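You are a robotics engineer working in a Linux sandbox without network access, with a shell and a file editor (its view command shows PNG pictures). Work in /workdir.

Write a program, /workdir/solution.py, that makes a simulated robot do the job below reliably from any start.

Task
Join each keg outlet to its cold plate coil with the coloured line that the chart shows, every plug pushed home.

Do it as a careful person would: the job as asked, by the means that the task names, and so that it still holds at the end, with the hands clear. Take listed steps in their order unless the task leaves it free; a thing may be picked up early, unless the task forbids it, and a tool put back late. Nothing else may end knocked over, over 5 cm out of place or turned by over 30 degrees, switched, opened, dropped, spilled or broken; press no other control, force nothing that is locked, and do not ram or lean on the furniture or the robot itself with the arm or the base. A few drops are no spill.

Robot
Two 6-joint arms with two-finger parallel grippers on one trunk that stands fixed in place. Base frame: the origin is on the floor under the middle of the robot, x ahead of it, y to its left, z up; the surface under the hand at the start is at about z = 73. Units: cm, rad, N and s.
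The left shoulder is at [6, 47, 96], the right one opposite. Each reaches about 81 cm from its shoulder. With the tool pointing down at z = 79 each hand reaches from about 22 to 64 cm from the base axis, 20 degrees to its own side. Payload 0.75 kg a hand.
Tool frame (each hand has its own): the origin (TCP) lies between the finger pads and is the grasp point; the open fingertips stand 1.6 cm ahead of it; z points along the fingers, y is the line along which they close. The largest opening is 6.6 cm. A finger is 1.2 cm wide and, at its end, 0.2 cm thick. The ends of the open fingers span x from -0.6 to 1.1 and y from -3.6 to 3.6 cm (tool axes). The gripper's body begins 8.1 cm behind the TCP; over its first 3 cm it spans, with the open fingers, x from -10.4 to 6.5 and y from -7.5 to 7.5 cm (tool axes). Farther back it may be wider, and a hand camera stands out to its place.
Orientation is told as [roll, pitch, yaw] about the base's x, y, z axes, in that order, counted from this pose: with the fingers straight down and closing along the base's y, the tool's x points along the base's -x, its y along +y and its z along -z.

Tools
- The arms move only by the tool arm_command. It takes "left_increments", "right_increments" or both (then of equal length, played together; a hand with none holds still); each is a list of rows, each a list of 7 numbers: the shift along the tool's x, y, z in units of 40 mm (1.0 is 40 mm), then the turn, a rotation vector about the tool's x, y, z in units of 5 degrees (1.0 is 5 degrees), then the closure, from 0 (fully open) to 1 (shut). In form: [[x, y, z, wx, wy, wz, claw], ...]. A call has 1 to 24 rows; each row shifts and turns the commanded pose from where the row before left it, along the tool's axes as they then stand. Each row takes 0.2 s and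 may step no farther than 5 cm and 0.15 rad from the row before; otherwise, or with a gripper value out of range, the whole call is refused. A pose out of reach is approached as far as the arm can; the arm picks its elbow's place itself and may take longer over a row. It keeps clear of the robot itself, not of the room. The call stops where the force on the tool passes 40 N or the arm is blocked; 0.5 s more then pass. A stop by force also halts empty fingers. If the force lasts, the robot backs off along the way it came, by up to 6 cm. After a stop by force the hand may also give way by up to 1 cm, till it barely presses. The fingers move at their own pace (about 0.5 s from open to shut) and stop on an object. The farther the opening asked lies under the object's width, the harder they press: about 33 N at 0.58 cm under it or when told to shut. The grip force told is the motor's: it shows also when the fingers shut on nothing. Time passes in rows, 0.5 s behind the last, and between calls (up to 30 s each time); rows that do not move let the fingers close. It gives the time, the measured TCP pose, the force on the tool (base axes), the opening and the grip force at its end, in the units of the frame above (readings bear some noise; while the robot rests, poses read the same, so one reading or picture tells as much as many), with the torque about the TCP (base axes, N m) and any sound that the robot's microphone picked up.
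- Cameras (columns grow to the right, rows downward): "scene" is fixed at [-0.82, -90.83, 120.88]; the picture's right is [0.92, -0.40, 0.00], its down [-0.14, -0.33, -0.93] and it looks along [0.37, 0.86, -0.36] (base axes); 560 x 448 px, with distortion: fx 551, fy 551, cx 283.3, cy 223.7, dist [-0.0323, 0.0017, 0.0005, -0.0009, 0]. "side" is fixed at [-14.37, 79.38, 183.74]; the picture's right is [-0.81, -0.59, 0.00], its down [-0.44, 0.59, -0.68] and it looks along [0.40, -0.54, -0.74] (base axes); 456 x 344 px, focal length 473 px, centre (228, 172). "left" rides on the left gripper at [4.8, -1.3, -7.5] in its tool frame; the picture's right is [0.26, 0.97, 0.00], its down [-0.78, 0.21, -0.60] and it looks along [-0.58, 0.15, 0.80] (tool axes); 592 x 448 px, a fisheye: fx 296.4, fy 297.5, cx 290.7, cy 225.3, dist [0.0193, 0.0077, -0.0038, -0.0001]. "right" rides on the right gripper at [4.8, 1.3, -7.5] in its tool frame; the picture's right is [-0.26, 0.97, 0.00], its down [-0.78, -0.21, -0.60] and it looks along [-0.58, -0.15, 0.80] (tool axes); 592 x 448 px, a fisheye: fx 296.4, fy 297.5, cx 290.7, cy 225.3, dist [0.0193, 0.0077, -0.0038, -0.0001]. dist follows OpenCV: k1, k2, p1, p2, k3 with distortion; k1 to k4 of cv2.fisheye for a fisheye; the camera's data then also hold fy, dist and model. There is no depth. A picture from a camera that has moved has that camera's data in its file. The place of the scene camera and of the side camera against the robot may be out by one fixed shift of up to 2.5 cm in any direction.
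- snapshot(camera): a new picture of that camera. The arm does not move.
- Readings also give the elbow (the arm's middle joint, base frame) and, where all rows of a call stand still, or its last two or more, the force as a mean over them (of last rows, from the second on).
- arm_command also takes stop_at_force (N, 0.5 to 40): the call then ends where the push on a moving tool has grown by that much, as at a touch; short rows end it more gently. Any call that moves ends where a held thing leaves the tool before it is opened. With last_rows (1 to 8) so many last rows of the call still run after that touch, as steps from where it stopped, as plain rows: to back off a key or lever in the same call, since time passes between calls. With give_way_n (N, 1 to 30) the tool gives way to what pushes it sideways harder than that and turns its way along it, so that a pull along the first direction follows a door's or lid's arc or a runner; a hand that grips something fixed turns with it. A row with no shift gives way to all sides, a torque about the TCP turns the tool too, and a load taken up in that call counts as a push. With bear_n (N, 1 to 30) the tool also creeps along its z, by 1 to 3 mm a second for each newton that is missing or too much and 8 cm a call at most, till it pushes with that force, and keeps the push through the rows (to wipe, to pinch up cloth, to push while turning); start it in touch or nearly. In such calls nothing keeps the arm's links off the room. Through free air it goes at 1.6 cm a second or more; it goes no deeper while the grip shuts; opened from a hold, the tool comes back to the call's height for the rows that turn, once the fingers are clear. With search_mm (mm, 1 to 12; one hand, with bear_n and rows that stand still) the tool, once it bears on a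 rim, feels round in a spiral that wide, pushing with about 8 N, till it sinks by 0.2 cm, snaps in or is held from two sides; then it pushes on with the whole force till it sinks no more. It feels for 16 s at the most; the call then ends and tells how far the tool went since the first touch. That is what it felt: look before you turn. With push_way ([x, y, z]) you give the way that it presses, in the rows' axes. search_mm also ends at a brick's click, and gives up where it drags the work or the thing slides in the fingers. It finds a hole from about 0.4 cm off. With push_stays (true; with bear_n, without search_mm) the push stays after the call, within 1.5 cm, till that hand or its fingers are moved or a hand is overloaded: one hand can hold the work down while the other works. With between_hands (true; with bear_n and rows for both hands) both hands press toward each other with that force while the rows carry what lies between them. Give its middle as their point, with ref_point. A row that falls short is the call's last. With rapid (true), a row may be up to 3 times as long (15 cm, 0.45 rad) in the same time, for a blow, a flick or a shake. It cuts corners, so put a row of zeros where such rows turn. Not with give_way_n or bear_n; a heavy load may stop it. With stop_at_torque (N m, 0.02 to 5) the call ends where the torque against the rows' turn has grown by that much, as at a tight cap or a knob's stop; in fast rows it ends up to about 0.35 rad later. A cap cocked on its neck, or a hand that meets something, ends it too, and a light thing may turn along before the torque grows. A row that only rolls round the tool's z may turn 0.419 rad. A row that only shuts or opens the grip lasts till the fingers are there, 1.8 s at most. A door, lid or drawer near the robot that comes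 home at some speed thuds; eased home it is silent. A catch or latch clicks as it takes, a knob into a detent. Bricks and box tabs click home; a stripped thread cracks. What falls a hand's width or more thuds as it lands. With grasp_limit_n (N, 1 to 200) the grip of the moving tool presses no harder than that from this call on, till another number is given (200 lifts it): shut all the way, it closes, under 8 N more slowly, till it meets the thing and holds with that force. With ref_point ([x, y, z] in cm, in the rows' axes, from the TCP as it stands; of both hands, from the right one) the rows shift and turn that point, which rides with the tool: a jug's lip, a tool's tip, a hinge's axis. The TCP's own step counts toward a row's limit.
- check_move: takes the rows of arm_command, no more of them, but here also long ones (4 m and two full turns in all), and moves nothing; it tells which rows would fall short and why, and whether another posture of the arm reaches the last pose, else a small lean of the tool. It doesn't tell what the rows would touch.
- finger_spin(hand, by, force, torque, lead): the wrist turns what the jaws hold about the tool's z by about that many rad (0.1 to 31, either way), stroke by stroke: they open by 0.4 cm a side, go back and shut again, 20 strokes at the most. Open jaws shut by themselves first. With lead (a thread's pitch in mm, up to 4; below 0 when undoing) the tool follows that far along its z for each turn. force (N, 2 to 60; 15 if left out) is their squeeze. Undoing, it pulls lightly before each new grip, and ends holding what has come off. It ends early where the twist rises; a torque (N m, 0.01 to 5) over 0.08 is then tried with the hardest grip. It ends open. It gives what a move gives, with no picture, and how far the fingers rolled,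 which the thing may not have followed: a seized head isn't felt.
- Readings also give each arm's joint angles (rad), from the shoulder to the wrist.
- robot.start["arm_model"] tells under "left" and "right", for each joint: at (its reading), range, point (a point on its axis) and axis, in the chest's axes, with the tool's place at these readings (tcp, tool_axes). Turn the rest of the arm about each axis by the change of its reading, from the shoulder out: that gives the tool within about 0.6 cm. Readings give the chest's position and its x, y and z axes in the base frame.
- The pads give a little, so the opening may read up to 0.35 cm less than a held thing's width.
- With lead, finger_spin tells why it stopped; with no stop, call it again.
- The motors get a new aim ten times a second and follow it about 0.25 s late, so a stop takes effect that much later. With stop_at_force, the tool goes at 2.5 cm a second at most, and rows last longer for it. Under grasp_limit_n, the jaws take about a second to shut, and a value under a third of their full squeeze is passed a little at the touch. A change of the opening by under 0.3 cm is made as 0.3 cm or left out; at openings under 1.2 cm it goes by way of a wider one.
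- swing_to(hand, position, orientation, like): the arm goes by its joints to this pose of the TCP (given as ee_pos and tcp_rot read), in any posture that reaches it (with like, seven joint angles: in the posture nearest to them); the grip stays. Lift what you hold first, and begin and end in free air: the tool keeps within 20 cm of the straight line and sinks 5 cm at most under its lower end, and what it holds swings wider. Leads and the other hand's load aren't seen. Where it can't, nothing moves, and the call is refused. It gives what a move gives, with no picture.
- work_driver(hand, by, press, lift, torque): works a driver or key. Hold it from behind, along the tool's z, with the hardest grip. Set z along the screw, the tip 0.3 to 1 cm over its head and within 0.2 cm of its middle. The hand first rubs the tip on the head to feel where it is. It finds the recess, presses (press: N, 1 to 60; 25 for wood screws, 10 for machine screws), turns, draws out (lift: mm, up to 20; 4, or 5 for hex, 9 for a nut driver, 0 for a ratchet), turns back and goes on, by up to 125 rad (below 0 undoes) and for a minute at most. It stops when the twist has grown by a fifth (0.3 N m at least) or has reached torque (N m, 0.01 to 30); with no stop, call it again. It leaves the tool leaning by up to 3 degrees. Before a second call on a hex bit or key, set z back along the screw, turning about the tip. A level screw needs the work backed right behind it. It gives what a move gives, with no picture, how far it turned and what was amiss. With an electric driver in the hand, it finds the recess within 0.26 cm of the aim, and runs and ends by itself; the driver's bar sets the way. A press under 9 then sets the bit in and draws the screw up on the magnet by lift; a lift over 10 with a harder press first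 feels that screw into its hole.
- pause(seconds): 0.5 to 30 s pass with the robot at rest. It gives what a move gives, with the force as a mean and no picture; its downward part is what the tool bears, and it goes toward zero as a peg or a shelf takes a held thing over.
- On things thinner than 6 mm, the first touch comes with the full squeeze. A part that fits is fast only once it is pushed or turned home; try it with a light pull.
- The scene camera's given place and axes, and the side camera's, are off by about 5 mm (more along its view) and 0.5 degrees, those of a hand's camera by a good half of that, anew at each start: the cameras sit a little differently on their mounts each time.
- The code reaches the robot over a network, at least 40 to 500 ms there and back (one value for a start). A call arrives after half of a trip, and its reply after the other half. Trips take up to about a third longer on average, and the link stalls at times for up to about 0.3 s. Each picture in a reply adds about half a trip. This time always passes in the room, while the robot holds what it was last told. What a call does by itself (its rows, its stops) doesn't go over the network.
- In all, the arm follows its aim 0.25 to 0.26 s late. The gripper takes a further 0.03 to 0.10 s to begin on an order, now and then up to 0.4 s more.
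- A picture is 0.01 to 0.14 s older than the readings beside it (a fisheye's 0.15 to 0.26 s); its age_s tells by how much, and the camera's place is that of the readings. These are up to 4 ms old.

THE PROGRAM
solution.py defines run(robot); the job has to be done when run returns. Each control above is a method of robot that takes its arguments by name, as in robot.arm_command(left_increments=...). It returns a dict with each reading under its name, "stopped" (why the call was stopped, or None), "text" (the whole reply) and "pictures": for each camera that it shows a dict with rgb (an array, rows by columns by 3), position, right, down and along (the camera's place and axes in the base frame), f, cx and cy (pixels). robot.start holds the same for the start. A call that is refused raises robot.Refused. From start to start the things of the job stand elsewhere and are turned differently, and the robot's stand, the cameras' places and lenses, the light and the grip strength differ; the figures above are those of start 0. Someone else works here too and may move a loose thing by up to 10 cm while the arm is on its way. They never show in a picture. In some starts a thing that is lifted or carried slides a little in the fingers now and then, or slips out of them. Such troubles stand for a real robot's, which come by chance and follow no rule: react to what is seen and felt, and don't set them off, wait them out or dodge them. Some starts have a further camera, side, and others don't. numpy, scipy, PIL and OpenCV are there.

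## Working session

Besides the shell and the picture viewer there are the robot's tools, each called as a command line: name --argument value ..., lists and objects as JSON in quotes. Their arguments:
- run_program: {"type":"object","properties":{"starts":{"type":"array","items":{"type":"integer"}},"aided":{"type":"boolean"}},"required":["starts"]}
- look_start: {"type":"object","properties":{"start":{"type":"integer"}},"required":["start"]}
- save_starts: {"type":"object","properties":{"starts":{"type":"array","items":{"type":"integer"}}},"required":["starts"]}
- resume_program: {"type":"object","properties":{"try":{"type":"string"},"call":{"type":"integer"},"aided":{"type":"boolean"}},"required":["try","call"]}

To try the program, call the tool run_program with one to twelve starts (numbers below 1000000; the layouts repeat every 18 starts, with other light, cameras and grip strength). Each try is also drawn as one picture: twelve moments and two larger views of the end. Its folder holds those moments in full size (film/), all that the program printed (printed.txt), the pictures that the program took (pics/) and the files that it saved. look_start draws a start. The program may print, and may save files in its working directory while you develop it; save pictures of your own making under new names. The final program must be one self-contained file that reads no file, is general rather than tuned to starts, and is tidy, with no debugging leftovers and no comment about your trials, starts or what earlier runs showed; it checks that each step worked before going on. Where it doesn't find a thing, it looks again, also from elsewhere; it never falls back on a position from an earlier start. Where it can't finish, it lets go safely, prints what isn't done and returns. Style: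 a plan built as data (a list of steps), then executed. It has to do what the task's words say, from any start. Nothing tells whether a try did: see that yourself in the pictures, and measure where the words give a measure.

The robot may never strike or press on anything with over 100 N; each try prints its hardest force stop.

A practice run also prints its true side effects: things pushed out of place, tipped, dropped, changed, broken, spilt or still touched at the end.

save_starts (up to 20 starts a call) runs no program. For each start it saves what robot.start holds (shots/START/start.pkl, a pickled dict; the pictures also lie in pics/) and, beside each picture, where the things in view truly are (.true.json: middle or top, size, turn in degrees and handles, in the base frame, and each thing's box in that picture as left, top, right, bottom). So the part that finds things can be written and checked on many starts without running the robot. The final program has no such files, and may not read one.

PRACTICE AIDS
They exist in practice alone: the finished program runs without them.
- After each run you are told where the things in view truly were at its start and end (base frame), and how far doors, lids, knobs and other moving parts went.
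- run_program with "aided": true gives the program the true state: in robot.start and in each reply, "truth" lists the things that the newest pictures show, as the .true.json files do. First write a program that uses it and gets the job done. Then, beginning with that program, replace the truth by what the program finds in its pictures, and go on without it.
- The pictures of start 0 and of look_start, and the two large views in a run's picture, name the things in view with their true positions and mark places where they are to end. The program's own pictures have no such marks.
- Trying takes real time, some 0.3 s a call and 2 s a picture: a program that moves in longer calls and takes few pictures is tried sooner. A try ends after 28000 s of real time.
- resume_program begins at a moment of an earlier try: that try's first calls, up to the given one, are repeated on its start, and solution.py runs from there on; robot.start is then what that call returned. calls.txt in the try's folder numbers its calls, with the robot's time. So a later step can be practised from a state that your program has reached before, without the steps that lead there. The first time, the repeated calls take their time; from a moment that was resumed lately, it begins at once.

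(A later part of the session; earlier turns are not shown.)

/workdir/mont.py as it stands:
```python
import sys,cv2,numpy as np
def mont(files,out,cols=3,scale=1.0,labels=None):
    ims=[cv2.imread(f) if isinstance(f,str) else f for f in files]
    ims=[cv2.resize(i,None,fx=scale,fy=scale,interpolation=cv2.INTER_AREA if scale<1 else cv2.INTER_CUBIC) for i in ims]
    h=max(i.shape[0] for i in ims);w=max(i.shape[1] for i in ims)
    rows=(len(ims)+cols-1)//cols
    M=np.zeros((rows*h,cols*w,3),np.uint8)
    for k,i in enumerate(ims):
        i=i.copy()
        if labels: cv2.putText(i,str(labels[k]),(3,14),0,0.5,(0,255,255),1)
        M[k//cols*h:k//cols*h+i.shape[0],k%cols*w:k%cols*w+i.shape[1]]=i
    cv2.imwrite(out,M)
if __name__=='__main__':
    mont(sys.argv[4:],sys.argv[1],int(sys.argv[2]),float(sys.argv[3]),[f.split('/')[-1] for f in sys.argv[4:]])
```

View /workdir/v/a.png

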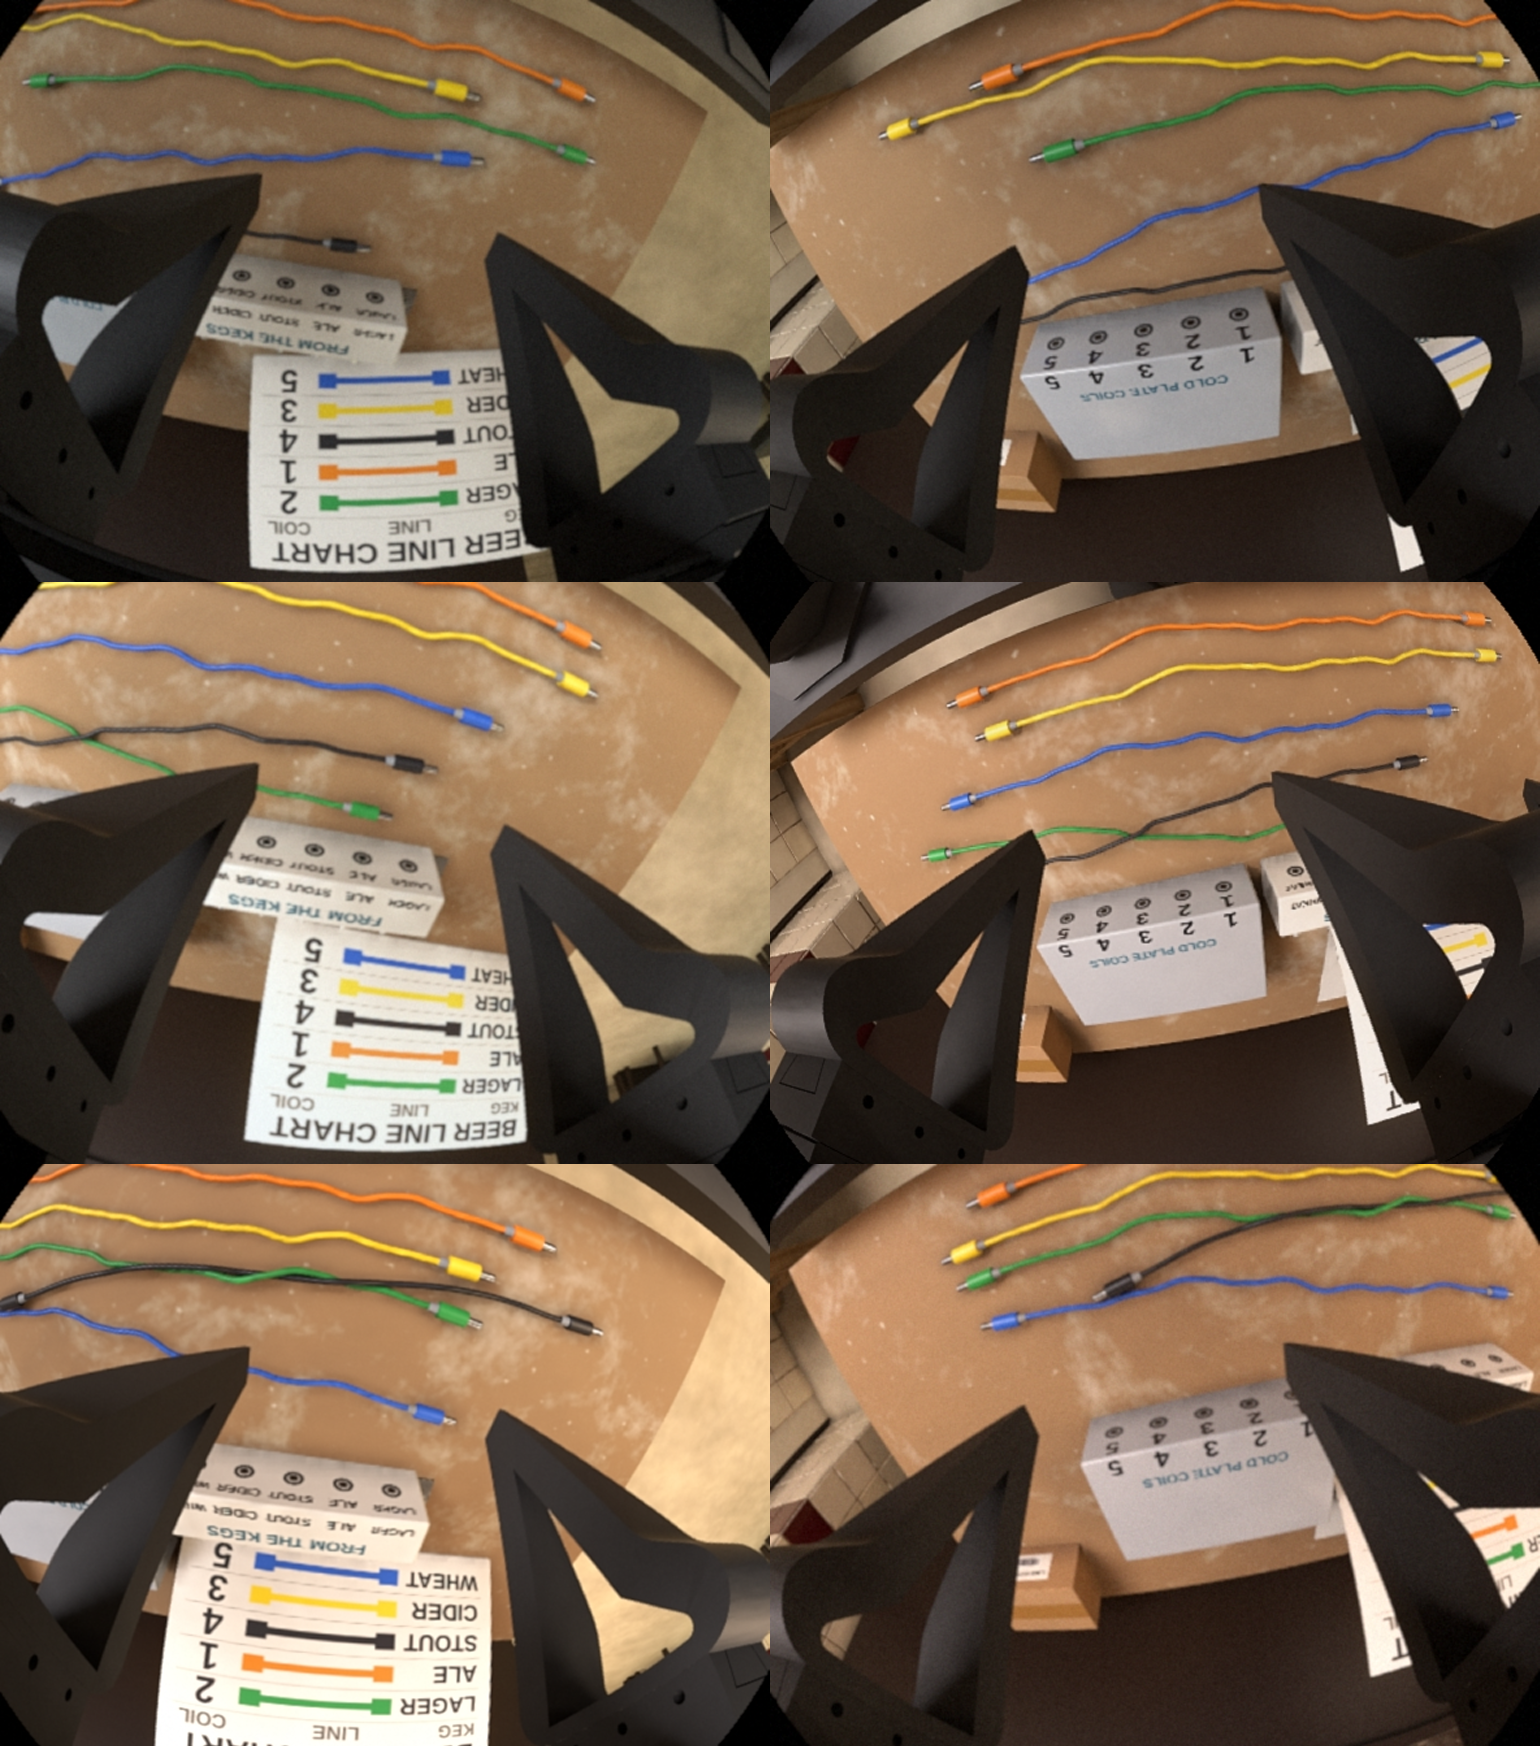

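```bash
cd /workdir; cat > lib0.py <<'E'
import numpy as np, cv2, time, pickle
from scipy.spatial.transform import Rotation as Rot
np.set_printoptions(precision=3, suppress=True, linewidth=160)
R0=np.diag([-1.,1,-1])
def ori(roll=0,pitch=0,yaw=0): return Rot.from_euler('xyz',[roll,pitch,yaw]).as_matrix()@R0
def pose(r,h): return np.array(r[h+'_ee_pos'],float), ori(*r[h+'_tcp_rot'])
def rows(p,R,p1,R1,claw,step=3.0,turn=0.12):
    rv=Rot.from_matrix(R.T@R1).as_rotvec()
    n=max(1,int(np.ceil(max(np.linalg.norm(p1-p)/step,np.linalg.norm(rv)/turn))))
    out=[];Rk=R.copy();dR=Rot.from_rotvec(rv/n).as_matrix()
    for k in range(n):
        out.append([float(v) for v in list(Rk.T@(p1-p)/n/4)+list(np.degrees(rv/n)/5)+[claw]])
        Rk=Rk@dR
    return out
E
cat lib0.py - > solution.py <<'E'
def run(robot):
    r=robot.start
    print(dir(robot))
    def show(r,h,tag):
        print(tag,r['time_s'],r[h+'_ee_pos'],r[h+'_tcp_rot'],r[h+'_contact_force'],r[h+'_grip_width'],r['stopped'],list(r.get('pictures',{})))
    h='left'
    p,R=pose(r,h)
    r=robot.arm_command(left_increments=[[0,0,0,0,0,0,0]]); print(r['text']); print({k:v for k,v in r.items() if k not in('pictures','text')}); show(r,h,'zero')
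    r=robot.arm_command(left_increments=[[0,0,0,0,0,0,0]]); show(r,h,'zero')
    cmd={'left':pose(robot.start,'left'),'right':pose(robot.start,'right')}
    def go(h,p1,R1,claw=0,**kw):
        p,R=cmd[h]; p1=np.array(p1,float)
        rs=rows(p,R,p1,R1,claw)
        for i in range(0,len(rs),24):
            r=robot.arm_command(**{h+'_increments':rs[i:i+24]},**kw)
        cmd[h]=(p1,R1); show(r,h,'go '+str(p1)); return r
    go('left',[42,11,88],ori())
    robot.snapshot(camera='left')
    go('left',[48,11,81],ori())
    r=robot.snapshot(camera='left'); print(r['text'],r.keys())
    for k in range(6):
        r=go('left',[48,11+0.1*(k+1),81],ori())
    for k in range(6):
        r=go('left',[48,11.6-0.1*(k+1),81],ori())
    go('left',[40,25,92],ori())
    go('right',[42,-14,88],ori())
    robot.snapshot(camera='right')
    go('right',[48,-14,81],ori())
    robot.snapshot(camera='right')
    go('right',[40,-25,92],ori())
    go('right',[44.2,-26.5,82],ori(yaw=-np.pi/2))
    robot.snapshot(camera='right')
    print(robot.check_move(right_increments=[[0,0,1,0,0,0,0]]))
E
```

```text
(no output)
```

run_program --starts '[0]' --aided true

```text
start 0: the program ran to its end; ended at 25 s after 27 calls; force stops 0; side effects: none; picture: runs/002_start0/film.png
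truly, at the start (base frame, cm): green beer line middle [34.9, -8.5, 73.4]; green line plug middle [40.8, 21.1, 73.8], turned -23.0 degrees; green line plug middle [34.3, -38.8, 73.8], turned 180.0 degrees; orange beer line middle [30.6, 2.2, 73.5]; orange line plug middle [34.3, 32.3, 73.8], turned 178.0 degrees; orange line plug middle [22.9, -27.1, 73.8], turned -21.0 degrees; black beer line middle [48.7, 3.4, 73.4]; black line plug middle [54.9, 33.1, 73.8], turned 173.0 degrees; black line plug middle [44.2, -26.5, 73.8], turned 174.0 degrees; yellow beer line middle [29.8, -6.3, 73.4]; yellow line plug middle [29.8, 24.0, 73.9], turned -158.0 degrees; yellow line plug middle [31.9, -36.5, 73.9], turned -27.0 degrees; blue beer line middle [51.0, -13.6, 73.5]; blue line plug middle [45.0, 15.5, 73.8], turned -143.0 degrees; blue line plug middle [51.2, -43.9, 73.8], turned -1.0 degrees; line chart middle [77.6, 24.3, 86.3], turned -86.0 degrees
truly, at the end (base frame, cm): green beer line middle [34.9, -8.5, 73.4]; green line plug middle [40.8, 21.1, 73.8], turned -23.0 degrees; green line plug middle [34.3, -38.8, 73.8], turned 180.0 degrees; orange beer line middle [30.6, 2.2, 73.5]; orange line plug middle [34.3, 32.3, 73.8], turned 178.0 degrees; orange line plug middle [22.9, -27.1, 73.8], turned -21.0 degrees; black beer line middle [48.7, 3.4, 73.4]; black line plug middle [54.9, 33.1, 73.8], turned 173.0 degrees; black line plug middle [44.2, -26.5, 73.8], turned 174.0 degrees; yellow beer line middle [29.8, -6.3, 73.4]; yellow line plug middle [29.8, 24.0, 73.9], turned -158.0 degrees; yellow line plug middle [31.9, -36.5, 73.9], turned -27.0 degrees; blue beer line middle [51.0, -13.6, 73.5]; blue line plug middle [45.0, 15.5, 73.8], turned -143.0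 degrees; blue line plug middle [51.2, -43.9, 73.8], turned -1.0 degrees; line chart middle [77.6, 24.3, 86.3], turned -86.0 degrees
 -1.2, 0.0] 6.61 None []
{'stopped': None, 'text': 'every row is in reach', 'every row is in reach': '', 'truth': [{'name': 'green beer line', 'centre': [34.9, -8.5, 73.4], 'corners': [[39.8, 18.8, 73.8], [34.3, -36.3, 73.8], [34.3, -36.3, 73.8], [39.8, 18.8, 73.8]], 'top_z': 73.8}, {'name': 'green line plug', 'centre': [40.8, 21.1, 73.8], 'size': [1.6, 1.6, 5.4], 'yaw': -23.0, 'tilt': 90, 'foot_top_z': [73.0, 74.6]}, {'name': 'green line plug', 'centre': [34.3, -38.8, 73.8], 'size': [1.6, 1.6, 5.4], 'yaw': 180.0, 'tilt': 90, 'foot_top_z': [73.0, 74.6]}, {'name': 'orange beer line', 'centre': [30.6, 2.2, 73.5], 'corners': [[34.3, 29.8, 73.8], [23.8, -24.7, 73.8], [23.8, -24.7, 73.8], [34.3, 29.8, 73.8]], 'top_z': 73.9}, {'name': 'orange line plug', 'centre': [34.3, 32.3, 73.8], 'size': [1.6, 1.6, 5.4], 'yaw': 178.0, 'tilt': 90, 'foot_top_z': [72.8, 74.8]}, {'name': 'orange line plug', 'centre': [22.9, -27.1, 73.8], 'size': [1.6, 1.6, 5.4], 'yaw': -21.0, 'tilt': 90, 'foot_top_z': [72.8, 74.8]}, {'name': 'black beer line', 'centre': [48.7, 3.4, 73.4], 'corners': [[54.4, 30.6, 73.8], [44.4, -24.0, 73.8], [44.4, -24.0, 73.8], [54.4, 30.6, 73.8]], 'top_z': 73.8}, {'name': 'black line plug', 'centre': [54.9, 33.1, 73.8], 'size': [1.6, 1.6, 5.4], 'yaw': 173.0, 'tilt': 90, 'foot_top_z': [73.0, 74.6]}, {'name': 'black line plug', 'centre': [44.2, -26.5, 73.8], 'size': [1.6, 1.6, 5.4], 'yaw': 174.0, 'tilt': 90, 'foot_top_z': [73.0, 74.6]}, {'name': 'yellow beer line', 'centre': [29.8, -6.3, 73.4], 'corners': [[29.6, 21.5, 73.7], [29.6, 21.5, 73.7], [31.7, -34.1, 73.7], [31.7, -34.1, 73.7]], 'top_z': 73.7}, {'name': 'yellow line plug', 'centre': [29.8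, 24.0, 73.9], 'size': [1.6, 1.6, 5.4], 'yaw': -158.0, 'tilt': 94, 'foot_top_z': [72.8, 75.0]}, {'name': 'yellow line plug', 'centre': [31.9, -36.5, 73.9], 'size': [1.6, 1.6, 5.4], 'yaw': -27.0, 'tilt': 94, 'foot_top_z': [72.8, 75.0]}, {'name': 'blue beer line', 'centre': [51.0, -13.6, 73.5], 'corners': [[46.1, 13.2, 73.9], [46.1, 13.2, 73.9], [51.2, -41.4, 73.8], [51.2, -41.4, 73.8]], 'top_z': 74.0}, {'name': 'blue line plug', 'centre': [45.0, 15.5, 73.8], 'size': [1.6, 1.6, 5.4], 'yaw': -143.0, 'tilt': 87, 'foot_top_z': [72.7, 74.9]}, {'name': 'blue line plug', 'centre': [51.2, -43.9, 73.8], 'size': [1.6, 1.6, 5.4], 'yaw': -1.0, 'tilt': 90, 'foot_top_z': [72.9, 74.7]}, {'name': 'line chart', 'centre': [77.6, 24.3, 86.3], 'size': [42.0, 19.3, 26.5], 'yaw': -86.0, 'tilt': 0, 'foot_top_z': [73.0, 99.5]}], 'pictures': {}}
```

```bash
cd /workdir; ls -R runs/002_start0; cut -c1-400 runs/002_start0/printed.txt; cat runs/002_start0/calls.txt | cut -c1-200 | head
```

```text
runs/002_start0:
calls.txt
film
film.png
pics
printed.txt
solution.py

runs/002_start0/film:
00_0s.png
01_0s.png
02_5s.png
03_5s.png
04_11s.png
05_11s.png
06_16s.png
07_16s.png
08_21s.png
09_21s.png
10_25s.png
11_25s.png

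runs/002_start0/pics:
000_left.json
000_left.png
000_right.json
000_right.png
000_scene.json
000_scene.png
000_side.json
000_side.png
004_left.json
004_left.png
006_left.json
006_left.png
024_right.json
024_right.png
026_right.json
026_right.png
030_right.json
030_right.png
['Refused', '__class__', '__delattr__', '__dict__', '__dir__', '__doc__', '__eq__', '__firstlineno__', '__format__', '__ge__', '__getattr__', '__getattribute__', '__getstate__', '__gt__', '__hash__', '__init__', '__init_subclass__', '__le__', '__lt__', '__module__', '__ne__', '__new__', '__reduce__', '__reduce_ex__', '__repr__', '__setattr__', '__sizeof__', '__static_attributes__', '__str__', '__s
time_s: 0.8
left_ee_pos: [39.11, 14.4, 97.85]
left_tcp_rot: [0.012, 0.012, -0.004]
left_contact_force: [-0.7, 2.3, -1.0]
left_mean force: [-1.1, 1.28, -0.68]
left_moment: [-0.02, -0.06, -0.02]
left_grip_width: 6.61
left_grip_force: 0.0
left_joint angles: [0.778, 0.394, 0.0, 1.297, 0.0, 1.47, 0.773]
left_elbow: [18.1, 35.11, 121.39]
right_ee_pos: [26.79, -10.84, 107.12]
right_tcp_rot: [-0.012, 0.009, 0.005]
right_contact_force: [-0.4, -1.0, 0.6]
right_mean force: [-0.12, -0.25, -0.17]
right_moment: [0.0, -0.01, 0.0]
right_grip_width: 6.61
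right_grip_force: 0.1
right_joint angles: [1.049, 0.213, 0.0, 1.257, 0.002, 1.686, 1.042]
right_elbow: [12.1, -36.49, 124.11]
left joints allow a turn about the tool's z of: [3.84, -2.269]
chest position: [-0.0, -0.01, 95.98]
chest axes: [[1.0, 0.0, 0.0], [0.0, 1.0, 0.0], [0.0, 0.0, 1.0]]
{'stopped': None, 'time_s': 0.8, 'left_ee_pos': [39.11, 14.4, 97.85], 'left_tcp_rot': [0.012, 0.012, -0.004], 'left_contact_force': [-0.7, 2.3, -1.0], 'left_mean force': [-1.1, 1.28, -0.68], 'left_moment': [-0.02, -0.06, -0.02], 'left_grip_width': 6.61, 'left_grip_force': 0.0, 'left_joint angles': [0.778, 0.394, 0.0, 1.297, 0.0, 1.47, 0.773], 'left_elbow': [18.1, 35.11, 121.39], 'right_ee_pos': [2
zero 0.8 [39.11, 14.4, 97.85] [0.012, 0.012, -0.004] [-0.7, 2.3, -1.0] 6.61 None []
zero 1.5 [39.12, 14.4, 97.86] [0.012, 0.012, -0.004] [-0.7, 1.3, -0.6] 6.61 None []
go [42. 11. 88.] 3.0 [41.89, 11.17, 88.37] [0.001, 0.007, -0.002] [-2.4, 2.5, 0.3] 6.61 None []
go [48. 11. 81.] 4.5 [47.83, 11.2, 81.29] [0.001, 0.007, 0.0] [-2.9, 2.8, -0.1] 6.61 None []
taken dict_keys(['stopped', 'text', 'taken', 'truth', 'pictures'])
go [48.  11.1 81. ] 5.3 [47.9, 11.15, 81.27] [0.0, 0.005, -0.002] [-3.0, 2.4, -0.1] 6.61 None []
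go [48.  11.2 81. ] 6.1 [47.91, 11.14, 81.27] [0.0, 0.005, -0.002] [-1.7, 1.8, 0.4] 6.61 None []
go [48.  11.3 81. ] 6.9 [48.0, 11.11, 81.26] [-0.002, 0.002, -0.003] [1.2, -0.7, 1.2] 6.61 None []
go [48.  11.4 81. ] 7.6 [48.01, 11.12, 81.24] [-0.003, 0.002, -0.003] [1.2, -0.8, 0.8] 6.61 None []
go [48.  11.5 81. ] 8.4 [47.96, 11.28, 81.0] [0.0, 0.003, -0.003] [2.3, -1.5, -0.1] 6.61 None []
go [48.  11.6 81. ] 9.2 [47.92, 11.34, 80.96] [0.0, 0.005, -0.003] [1.4, -2.1, 0.2] 6.61 None []
go [48.  11.5 81. ] 9.9 [47.95, 11.38, 80.95] [0.0, 0.005, -0.003] [0.8, -0.4, -0.2] 6.61 None []
go [48.  11.4 81. ] 10.7 [47.95, 11.38, 80.95] [0.0, 0.005, -0.003] [0.1, 0.2, 0.4] 6.61 None []
go [48.  11.3 81. ] 11.5 [47.95, 11.37, 80.95] [0.0, 0.005, -0.003] [-1.5, 0.5, 0.8] 6.61 None []
go [48.  11.2 81. ] 12.2 [47.96, 11.37, 80.95] [0.0, 0.005, -0.003] [-1.0, 1.1, -0.4] 6.61 None []
go [48.  11.1 81. ] 13.0 [48.05, 11.21, 81.16] [-0.002, 0.001, -0.002] [-3.4, 2.4, 0.3] 6.61 None []
go [48. 11. 81.] 13.8 [48.06, 11.21, 81.16] [-0.002, 0.001, -0.002] [-3.6, 1.9, -0.5] 6.61 None []
go [40. 25. 92.] 15.8 [39.97, 24.78, 91.51] [0.0, 0.005, -0.002] [2.5, -0.5, -0.1] 6.61 None []
go [ 42. -14.  88.] 18.1 [41.78, -14.24, 88.26] [-0.002, 0.01, 0.0] [-2.2, -2.2, 0.1] 6.61 None []
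go [ 48. -14.  81.] 19.6 [47.63, -13.96, 81.22] [0.0, 0.012, 0.0] [-3.3, -3.3, 0.7] 6.61 None []
go [ 40. -25.  92.] 21.5 [40.22, -24.69, 91.47] [0.003, 0.007, 0.0] [1.9, 1.6, -0.7] 6.61 None []
go [ 44.2 -26.5  82. ] 24.9 [43.88, -26.26, 82.26] [-0.011, 0.007, -1.562] [-2.5, -1.2, 0.0] 6.61 None []
{'stopped': None, 'text': 'every row is in reach', 'every row is in reach': '', 'truth': [{'name': 'green beer line', 'centre': [34.9, -8.5, 73.4], 'corners': [[39.8, 18.8, 73.8], [34.3, -36.3, 73.8], [34.3, -36.3, 73.8], [39.8, 18.8, 73.8]], 'top_z': 73.8}, {'name': 'green line plug', 'centre': [40.8, 21.1, 73.8], 'size': [1.6, 1.6, 5.4], 'yaw': -23.0, 'tilt': 90, 'foot_top_z': [73.0, 74.6]}, {'n
1 0.8 s arm_command
2 1.5 s arm_command
3 3.0 s arm_command
4 3.1 s snapshot
5 4.5 s arm_command
6 4.5 s snapshot
7 5.3 s arm_command
8 6.1 s arm_command
9 6.9 s arm_command
10 7.6 s arm_command
```

```bash
cd /workdir; python3 mont.py v/a.png 2 1.4 runs/002_start0/pics/{004_left,006_left,024_right,026_right,030_right}.png
```

```text
(no output)
```

View /workdir/v/a.png

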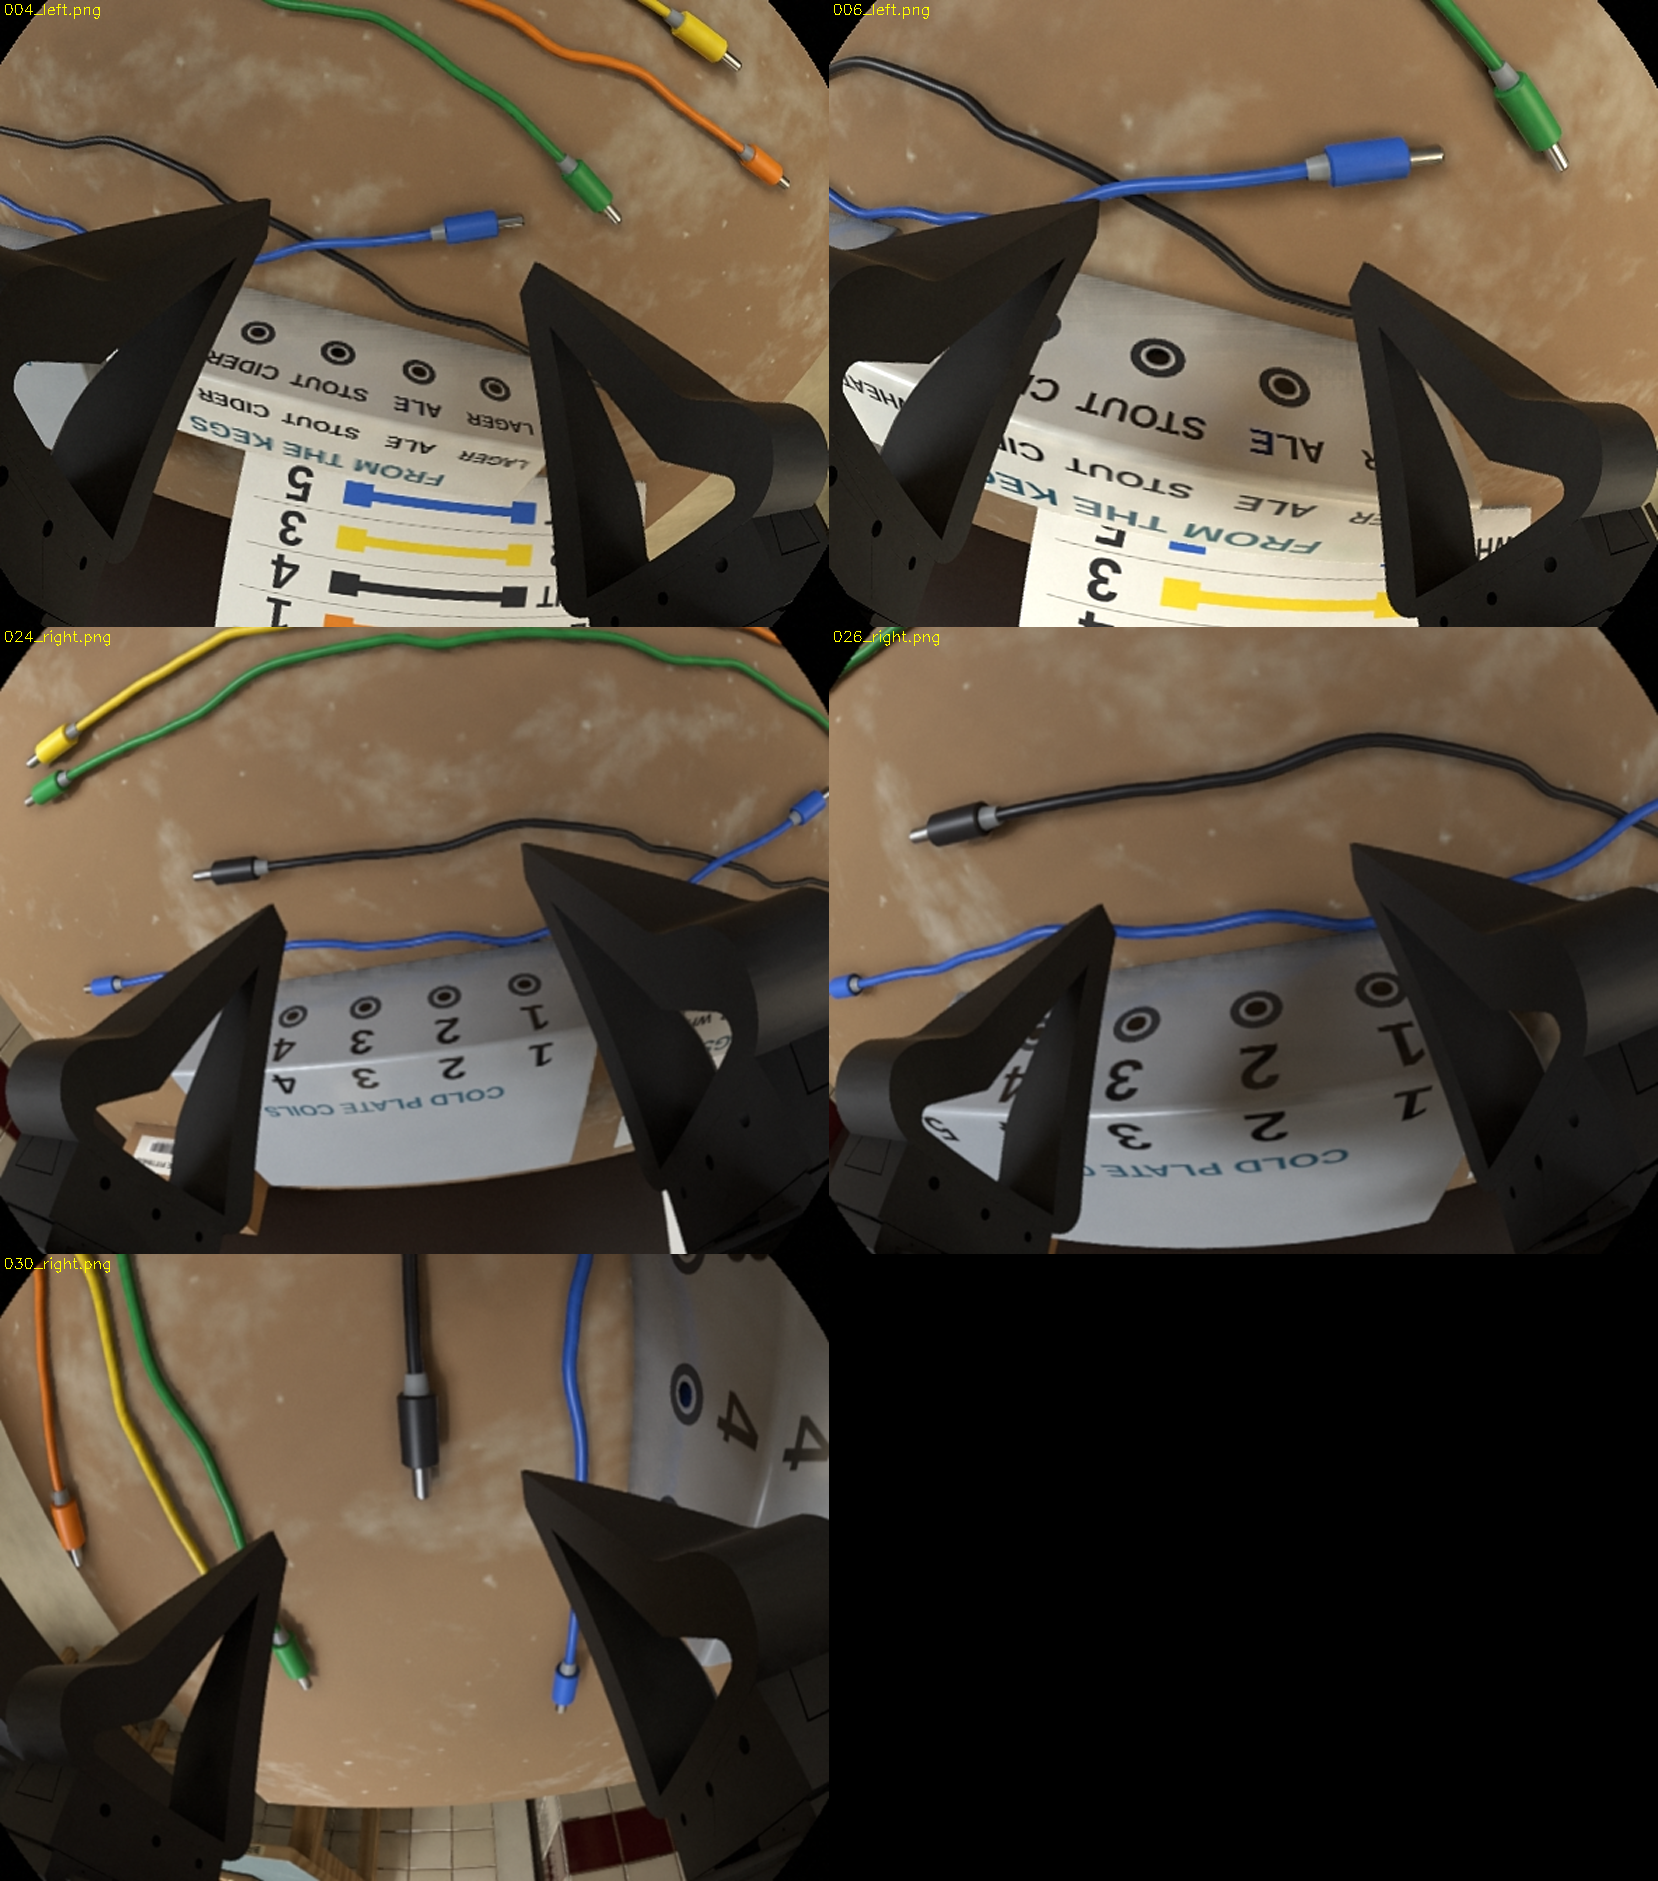

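```bash
cd /workdir; cat > cam.py <<'E'
import numpy as np, cv2, json
from scipy.spatial.transform import Rotation as Rot
np.set_printoptions(precision=3, suppress=True, linewidth=160)
class Cam:
    def __init__(s,d):
        s.p=np.array(d['position'],float)
        M=np.array([d['right'],d['down'],d['along']],float).T
        u,_,vt=np.linalg.svd(M); s.R=u@vt
        s.f=np.array([d['f'],d.get('fy',d['f'])]); s.c=np.array([d['cx'],d['cy']])
        s.k=np.array(d.get('dist',[0]*5),float); s.fish=d.get('model')=='fisheye'
        s.rgb=d.get('rgb')
    def pc(s,X):
        X=np.asarray(X,float)
        if s.fish:
            r=np.hypot(X[...,0],X[...,1]); t=np.arctan2(r,X[...,2]); k=s.k
            td=t*(1+k[0]*t**2+k[1]*t**4+k[2]*t**6+k[3]*t**8)
            return X[...,:2]*(td/np.maximum(r,1e-9))[...,None]*s.f+s.c
        x=X[...,0]/X[...,2];y=X[...,1]/X[...,2];r2=x*x+y*y;k=s.k
        g=1+k[0]*r2+k[1]*r2**2+k[4]*r2**3
        return np.stack([x*g+2*k[2]*x*y+k[3]*(r2+2*x*x),y*g+k[2]*(r2+2*y*y)+2*k[3]*x*y],-1)*s.f+s.c
    def proj(s,P): return s.pc((np.asarray(P,float)-s.p)@s.R)
    def rayc(s,uv):
        q=(np.asarray(uv,float)-s.c)/s.f
        if s.fish:
            td=np.maximum(np.linalg.norm(q,axis=-1),1e-9);t=td.copy();k=s.k
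            for _ in range(8): t=td/(1+k[0]*t**2+k[1]*t**4+k[2]*t**6+k[3]*t**8)
            return np.concatenate([q*(np.sin(t)/td)[...,None],np.cos(t)[...,None]],-1)
        x=q.copy()
        for _ in range(8):
            x=x+q-(s.pc(np.concatenate([x,np.ones_like(x[...,:1])],-1))-s.c)/s.f
        d=np.concatenate([x,np.ones_like(x[...,:1])],-1); return d/np.linalg.norm(d,axis=-1,keepdims=True)
    def ray(s,uv): return s.rayc(uv)@s.R.T
    def onz(s,uv,z):
        d=s.ray(uv); return s.p+d*((z-s.p[2])/d[...,2])[...,None]
def load(f):
    d=json.load(open(f[:-4]+'.json')); d['rgb']=cv2.imread(f)[...,::-1].copy(); return d
E
python3 -c "
from cam import *
for i in range(18):
  for h in ('left','right'):
    c=Cam(load(f'shots/{i}/pics/000_{h}.png'))
    A=[];B=[]
    for t in json.load(open(f'shots/{i}/pics/000_{h}.true.json'))['things']:
        if 'plug' in t['name']:
            b=t['box']
            if min(b)<3 or b[2]>588: continue
            A.append(c.ray([(b[0]+b[2])/2,(b[1]+b[3])/2])); d=np.array(t['centre'])-c.p; B.append(d/np.linalg.norm(d))
    if len(A)>2:
        r,e=Rot.align_vectors(B,A); print(i,h,len(A),np.degrees(r.as_rotvec()),np.degrees(e/np.sqrt(len(A))).round(2), c.f,c.c,c.k)
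"

```

```text
Traceback (most recent call last):
  File "<string>", line 9, in <module>
    b=t['box']
      ~^^^^^^^
KeyError: 'box'
```

```bash
cd /workdir; python3 -c "
from cam import *
for i in range(18):
  for h in ('left','right'):
    c=Cam(load(f'shots/{i}/pics/000_{h}.png'))
    A=[];B=[]
    for t in json.load(open(f'shots/{i}/pics/000_{h}.true.json'))['things']:
        if 'plug' in t['name'] and 'box' in t:
            b=t['box']
            if min(b)<3 or b[2]>588: continue
            A.append(c.ray([(b[0]+b[2])/2,(b[1]+b[3])/2])); d=np.array(t['centre'])-c.p; B.append(d/np.linalg.norm(d))
    if len(A)>2:
        r,e=Rot.align_vectors(B,A); print(i,h,len(A),np.degrees(r.as_rotvec()),np.degrees(e/np.sqrt(len(A))).round(2), c.f,c.c,c.k)
"

```

```text
0 left 4 [-2.627  1.313 -0.46 ] 0.15 [296.4 297.5] [290.7 225.3] [ 0.019  0.008 -0.004 -0.   ]
0 right 8 [-0.99   1.854  3.856] 0.57 [296.4 297.5] [290.7 225.3] [ 0.019  0.008 -0.004 -0.   ]
1 left 6 [ 2.07  -0.443 -1.374] 0.23 [296.4 297.5] [290.7 225.3] [ 0.019  0.008 -0.004 -0.   ]
1 right 5 [-0.736  0.679  1.531] 0.12 [296.4 297.5] [290.7 225.3] [ 0.019  0.008 -0.004 -0.   ]
2 left 5 [ 1.496 -2.547 -1.127] 0.13 [296.4 297.5] [290.7 225.3] [ 0.019  0.008 -0.004 -0.   ]
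2 right 8 [ 0.735  2.837 -0.017] 0.35 [296.4 297.5] [290.7 225.3] [ 0.019  0.008 -0.004 -0.   ]
3 left 5 [ 4.514  1.775 -2.451] 0.28 [296.4 297.5] [290.7 225.3] [ 0.019  0.008 -0.004 -0.   ]
3 right 7 [ 0.    -1.718  0.178] 0.34 [296.4 297.5] [290.7 225.3] [ 0.019  0.008 -0.004 -0.   ]
4 left 9 [ 0.589  0.337 -1.982] 0.14 [296.4 297.5] [290.7 225.3] [ 0.019  0.008 -0.004 -0.   ]
4 right 8 [3.231 2.402 0.153] 0.26 [296.4 297.5] [290.7 225.3] [ 0.019  0.008 -0.004 -0.   ]
5 left 6 [-2.405  1.255  1.841] 0.14 [296.4 297.5] [290.7 225.3] [ 0.019  0.008 -0.004 -0.   ]
5 right 5 [-2.142  1.23   0.872] 0.36 [296.4 297.5] [290.7 225.3] [ 0.019  0.008 -0.004 -0.   ]
6 left 5 [-0.057  0.774  0.732] 0.23 [296.4 297.5] [290.7 225.3] [ 0.019  0.008 -0.004 -0.   ]
6 right 6 [-2.996  0.518  1.381] 0.33 [296.4 297.5] [290.7 225.3] [ 0.019  0.008 -0.004 -0.   ]
7 left 3 [-1.11   2.858 -4.695] 0.18 [296.4 297.5] [290.7 225.3] [ 0.019  0.008 -0.004 -0.   ]
7 right 6 [-0.384 -1.866 -1.293] 0.74 [296.4 297.5] [290.7 225.3] [ 0.019  0.008 -0.004 -0.   ]
8 left 6 [ 0.948  2.678 -0.23 ] 0.12 [296.4 297.5] [290.7 225.3] [ 0.019  0.008 -0.004 -0.   ]
8 right 5 [ 2.718 -0.544 -1.783] 0.17 [296.4 297.5] [290.7 225.3] [ 0.019  0.008 -0.004 -0.   ]
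9 left 5 [-0.764 -1.016  5.214] 0.45 [296.4 297.5] [290.7 225.3] [ 0.019  0.008 -0.004 -0.   ]
9 right 4 [-0.05  -0.112 -0.357] 0.25 [296.4 297.5] [290.7 225.3] [ 0.019  0.008 -0.004 -0.   ]
10 left 6 [-1.945 -1.394 -0.271] 0.14 [296.4 297.5] [290.7 225.3] [ 0.019  0.008 -0.004 -0.   ]
10 right 7 [-1.497  1.511 -1.572] 0.18 [296.4 297.5] [290.7 225.3] [ 0.019  0.008 -0.004 -0.   ]
11 left 7 [ 0.716 -0.612 -0.58 ] 0.08 [296.4 297.5] [290.7 225.3] [ 0.019  0.008 -0.004 -0.   ]
11 right 7 [ 1.23  -1.895 -1.411] 0.17 [296.4 297.5] [290.7 225.3] [ 0.019  0.008 -0.004 -0.   ]
12 left 5 [-0.484 -0.14  -2.022] 0.23 [296.4 297.5] [290.7 225.3] [ 0.019  0.008 -0.004 -0.   ]
12 right 6 [ 0.408  1.235 -0.773] 0.33 [296.4 297.5] [290.7 225.3] [ 0.019  0.008 -0.004 -0.   ]
13 left 5 [ 1.913 -3.09  -3.526] 0.28 [296.4 297.5] [290.7 225.3] [ 0.019  0.008 -0.004 -0.   ]
13 right 5 [-1.26  -2.734  0.81 ] 0.27 [296.4 297.5] [290.7 225.3] [ 0.019  0.008 -0.004 -0.   ]
14 left 8 [ 2.045 -2.304 -1.363] 0.64 [296.4 297.5] [290.7 225.3] [ 0.019  0.008 -0.004 -0.   ]
14 right 5 [-6.123 -4.23   1.67 ] 0.21 [296.4 297.5] [290.7 225.3] [ 0.019  0.008 -0.004 -0.   ]
15 left 7 [-1.062  2.027 -0.161] 0.55 [296.4 297.5] [290.7 225.3] [ 0.019  0.008 -0.004 -0.   ]
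15 right 5 [-3.158 -2.352  0.547] 0.25 [296.4 297.5] [290.7 225.3] [ 0.019  0.008 -0.004 -0.   ]
16 left 4 [ 2.208 -3.206  0.853] 0.07 [296.4 297.5] [290.7 225.3] [ 0.019  0.008 -0.004 -0.   ]
16 right 6 [0.759 2.847 0.987] 0.32 [296.4 297.5] [290.7 225.3] [ 0.019  0.008 -0.004 -0.   ]
17 left 8 [-1.755  2.138 -1.566] 0.4 [296.4 297.5] [290.7 225.3] [ 0.019  0.008 -0.004 -0.   ]
17 right 7 [ 0.46  -2.48   2.864] 0.34 [296.4 297.5] [290.7 225.3] [ 0.019  0.008 -0.004 -0.   ]
```

```bash
cd /workdir; cat >> lib0.py <<'E'
class X:
    def __init__(s,robot):
        s.robot=robot; s.r=robot.start
        s.cmd={h:pose(robot.start,h) for h in('left','right')}; s.claw={'left':0,'right':0}; s.n=0
    def show(s,h,tag):
        r=s.r
        print(s.n,tag,r['time_s'],r[h+'_ee_pos'],r[h+'_tcp_rot'],'F',r[h+'_contact_force'],'w',r[h+'_grip_width'],r[h+'_grip_force'],r['stopped'],[l for l in r['text'].split('\n') if not l.startswith(('left_','right_','chest','time_s','left joints','right joints'))])
    def go(s,h,p1,R1=None,claw=None,step=3.0,**kw):
        p,R=s.cmd[h]; p1=np.array(p1,float)
        if R1 is None: R1=R
        if claw is not None: s.claw[h]=claw
        rs=rows(p,R,p1,R1,s.claw[h],step)
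        for i in range(0,len(rs),24):
            s.r=s.robot.arm_command(**{h+'_increments':rs[i:i+24]},**kw); s.n+=1
        s.cmd[h]=(p1,R1); s.show(h,'go '+str(p1)); return s.r
    def still(s,h,n=1,claw=None,**kw):
        if claw is not None: s.claw[h]=claw
        s.r=s.robot.arm_command(**{h+'_increments':[[0,0,0,0,0,0,s.claw[h]]]*n},**kw); s.n+=1; s.show(h,'still'); return s.r
    def snap(s,c):
        r=s.robot.snapshot(camera=c); s.n+=1; s.last=r; return r['pictures'][c]
    def truth(s,name):
        for t in s.last['truth']:
            if t['name']==name: print('   truth',t)
E
cat lib0.py - > solution.py <<'E'
def run(robot):
    x=X(robot); h='right'
    x.go(h,[44.2,-26.5,82],ori(yaw=-np.pi/2),claw=0.45)
    x.snap(h)
    x.go(h,[44.2,-26.5,77.5])
    x.snap(h)
    x.go(h,[44.2,-26.5,73.5],step=0.3,stop_at_force=5)
    x.snap(h)
    x.still(h,2)
    x.cmd[h]=pose(x.r,h)
    x.go(h,x.cmd[h][0]+[0,0,0.2])
    x.still(h,1,claw=1)
    x.snap(h); x.truth('black line plug')
    x.go(h,[44.2,-26.5,82])
    x.snap(h); x.truth('black line plug')
    x.go(h,[45,-18,82],ori())
    x.snap(h); x.truth('black line plug')
    x.go(h,[48,-18,78.5],ori())
    x.snap(h); x.truth('black line plug')
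    x.go(h,[50,-18,78.5],ori())
    x.snap(h); x.truth('black line plug'); x.snap('scene')
E
```

```text
(no output)
```

run_program --starts '[0]' --aided true

```text
start 0: the program ran to its end; ended at 18 s after 19 calls; force stops 0; side effects: black beer line b is still touched; picture: runs/003_start0/film.png
truly, at the start (base frame, cm): green beer line middle [34.9, -8.5, 73.4]; green line plug middle [40.8, 21.1, 73.8], turned -23.0 degrees; green line plug middle [34.3, -38.8, 73.8], turned 180.0 degrees; orange beer line middle [30.6, 2.2, 73.5]; orange line plug middle [34.3, 32.3, 73.8], turned 178.0 degrees; orange line plug middle [22.9, -27.1, 73.8], turned -21.0 degrees; black beer line middle [48.7, 3.4, 73.4]; black line plug middle [54.9, 33.1, 73.8], turned 173.0 degrees; black line plug middle [44.2, -26.5, 73.8], turned 174.0 degrees; yellow beer line middle [29.8, -6.3, 73.4]; yellow line plug middle [29.8, 24.0, 73.9], turned -158.0 degrees; yellow line plug middle [31.9, -36.5, 73.9], turned -27.0 degrees; blue beer line middle [51.0, -13.6, 73.5]; blue line plug middle [45.0, 15.5, 73.8], turned -143.0 degrees; blue line plug middle [51.2, -43.9, 73.8], turned -1.0 degrees; line chart middle [77.6, 24.3, 86.3], turned -86.0 degrees
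truly, at the end (base frame, cm): green beer line middle [34.9, -8.5, 73.4]; green line plug middle [40.8, 21.1, 73.8], turned -23.0 degrees; green line plug middle [34.3, -38.8, 73.8], turned 180.0 degrees; orange beer line middle [30.6, 2.2, 73.5]; orange line plug middle [34.3, 32.3, 73.8], turned 178.0 degrees; orange line plug middle [22.9, -27.1, 73.8], turned -21.0 degrees; black beer line middle [45.3, 2.4, 74.3]; black line plug middle [54.5, 30.3, 73.8], turned -15.0 degrees; black line plug middle [49.9, -18.6, 77.8], turned -82.0 degrees; yellow beer line middle [29.8, -6.3, 73.4]; yellow line plug middle [29.8, 24.0, 73.9], turned -158.0 degrees; yellow line plug middle [31.9, -36.5, 73.9], turned -27.0 degrees; blue beer line middle [49.5, -13.7, 73.5]; blue line plug middle [44.2, 16.0, 73.9], turned -134.0 degrees; blue line plug middle [51.1, -43.9, 73.8], turned -1.0 degrees; line chart middle [77.6, 24.3, 86.3], turned -86.0 degrees
uch as was asked; the commanded pose now lies on the row's line, as far along as the tool got ["stopped in row 14 (right hand): the force on the tool changed by as much as was asked; the commanded pose now lies on the row's line, as far along as the tool got"]
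7 still 9.1 [44.24, -26.07, 74.65] [-0.002, 0.012, -1.571] F [0.1, 0.6, 1.6] w 3.61 0.1 None []
8 go [ 44.24 -26.07  74.85] 9.9 [44.23, -26.07, 74.65] [-0.002, 0.012, -1.571] F [3.1, 1.9, 1.1] w 3.61 0.4 None []
9 still 10.9 [44.15, -26.13, 74.66] [-0.007, 0.01, -1.571] F [1.5, 0.7, 0.6] w 1.43 33.5 None []
   truth {'name': 'black line plug', 'centre': [54.8, 33.1, 73.8], 'size': [1.6, 1.6, 5.4], 'yaw': -10.0, 'tilt': 90, 'foot_top_z': [73.0, 74.6]}
   truth {'name': 'black line plug', 'centre': [44.2, -26.6, 73.8], 'size': [1.6, 1.6, 5.4], 'yaw': 178.0, 'tilt': 91, 'foot_top_z': [72.9, 74.7]}
11 go [ 44.2 -26.5  82. ] 12.1 [43.6, -26.46, 81.1] [-0.022, 0.002, -1.567] F [0.4, 1.0, -2.4] w 1.43 32.9 None []
   truth {'name': 'black line plug', 'centre': [54.6, 31.9, 73.8], 'size': [1.6, 1.6, 5.4], 'yaw': -13.0, 'tilt': 90, 'foot_top_z': [72.9, 74.7]}
   truth {'name': 'black line plug', 'centre': [43.5, -26.9, 80.3], 'size': [1.6, 1.6, 5.4], 'yaw': 174.0, 'tilt': 91, 'foot_top_z': [79.4, 81.2]}
13 go [ 45. -18.  82.] 15.8 [44.86, -18.33, 82.06] [-0.003, 0.002, -0.007] F [-2.0, -1.2, 0.7] w 1.43 32.6 None []
   truth {'name': 'black line plug', 'centre': [54.2, 30.4, 73.8], 'size': [1.6, 1.6, 5.4], 'yaw': -15.0, 'tilt': 90, 'foot_top_z': [72.7, 74.9]}
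   truth {'name': 'black line plug', 'centre': [45.0, -18.7, 81.2], 'size': [1.6, 1.6, 5.4], 'yaw': -83.0, 'tilt': 89, 'foot_top_z': [80.3, 82.2]}
15 go [ 48.  -18.   78.5] 16.9 [47.63, -18.3, 78.54] [-0.005, 0.007, -0.004] F [-2.0, -0.9, 0.3] w 1.43 33.4 None []
   truth {'name': 'black line plug', 'centre': [54.5, 30.3, 73.8], 'size': [1.6, 1.6, 5.4], 'yaw': -15.0, 'tilt': 90, 'foot_top_z': [72.7, 74.9]}
   truth {'name': 'black line plug', 'centre': [47.8, -18.7, 77.7], 'size': [1.6, 1.6, 5.4], 'yaw': -81.0, 'tilt': 89, 'foot_top_z': [76.8, 78.7]}
17 go [ 50.  -18.   78.5] 17.8 [49.77, -18.23, 78.59] [-0.004, 0.002, -0.004] F [-3.6, -2.7, 0.7] w 1.43 33.1 None []
   truth {'name': 'black line plug', 'centre': [54.5, 30.3, 73.8], 'size': [1.6, 1.6, 5.4], 'yaw': -15.0, 'tilt': 90, 'foot_top_z': [72.7, 74.9]}
   truth {'name': 'black line plug', 'centre': [49.9, -18.6, 77.8], 'size': [1.6, 1.6, 5.4], 'yaw': -82.0, 'tilt': 89, 'foot_top_z': [76.8, 78.7]}
```

```bash
cd /workdir; head -6 runs/003_start0/printed.txt | cut -c1-200; ls runs/003_start0/pics | grep png | tr '\n' ' '; python3 mont.py v/a.png 3 1 $(ls runs/003_start0/pics/*.png | grep -v /000)
```

```text
1 go [ 44.2 -26.5  82. ] 3.4 [44.02, -26.23, 82.18] [-0.005, 0.007, -1.564] F [-2.2, -0.7, 0.2] w 3.61 0.0 None []
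3 go [ 44.2 -26.5  77.5] 4.6 [44.42, -25.98, 77.94] [0.002, 0.014, -1.567] F [0.3, 0.1, 1.0] w 3.61 0.1 None []
5 go [ 44.2 -26.5  73.5] 8.1 [44.25, -26.07, 74.64] [-0.002, 0.012, -1.571] F [0.1, -0.2, 3.8] w 3.61 0.1 stopped in row 14 (right hand): the force on the tool changed by as much as was asked; the com
7 still 9.1 [44.24, -26.07, 74.65] [-0.002, 0.012, -1.571] F [0.1, 0.6, 1.6] w 3.61 0.1 None []
8 go [ 44.24 -26.07  74.85] 9.9 [44.23, -26.07, 74.65] [-0.002, 0.012, -1.571] F [3.1, 1.9, 1.1] w 3.61 0.4 None []
9 still 10.9 [44.15, -26.13, 74.66] [-0.007, 0.01, -1.571] F [1.5, 0.7, 0.6] w 1.43 33.5 None []
000_left.png 000_right.png 000_scene.png 000_side.png 002_right.png 004_right.png 007_right.png 011_right.png 013_right.png 016_right.png 018_right.png 020_right.png 021_scene.png 
```

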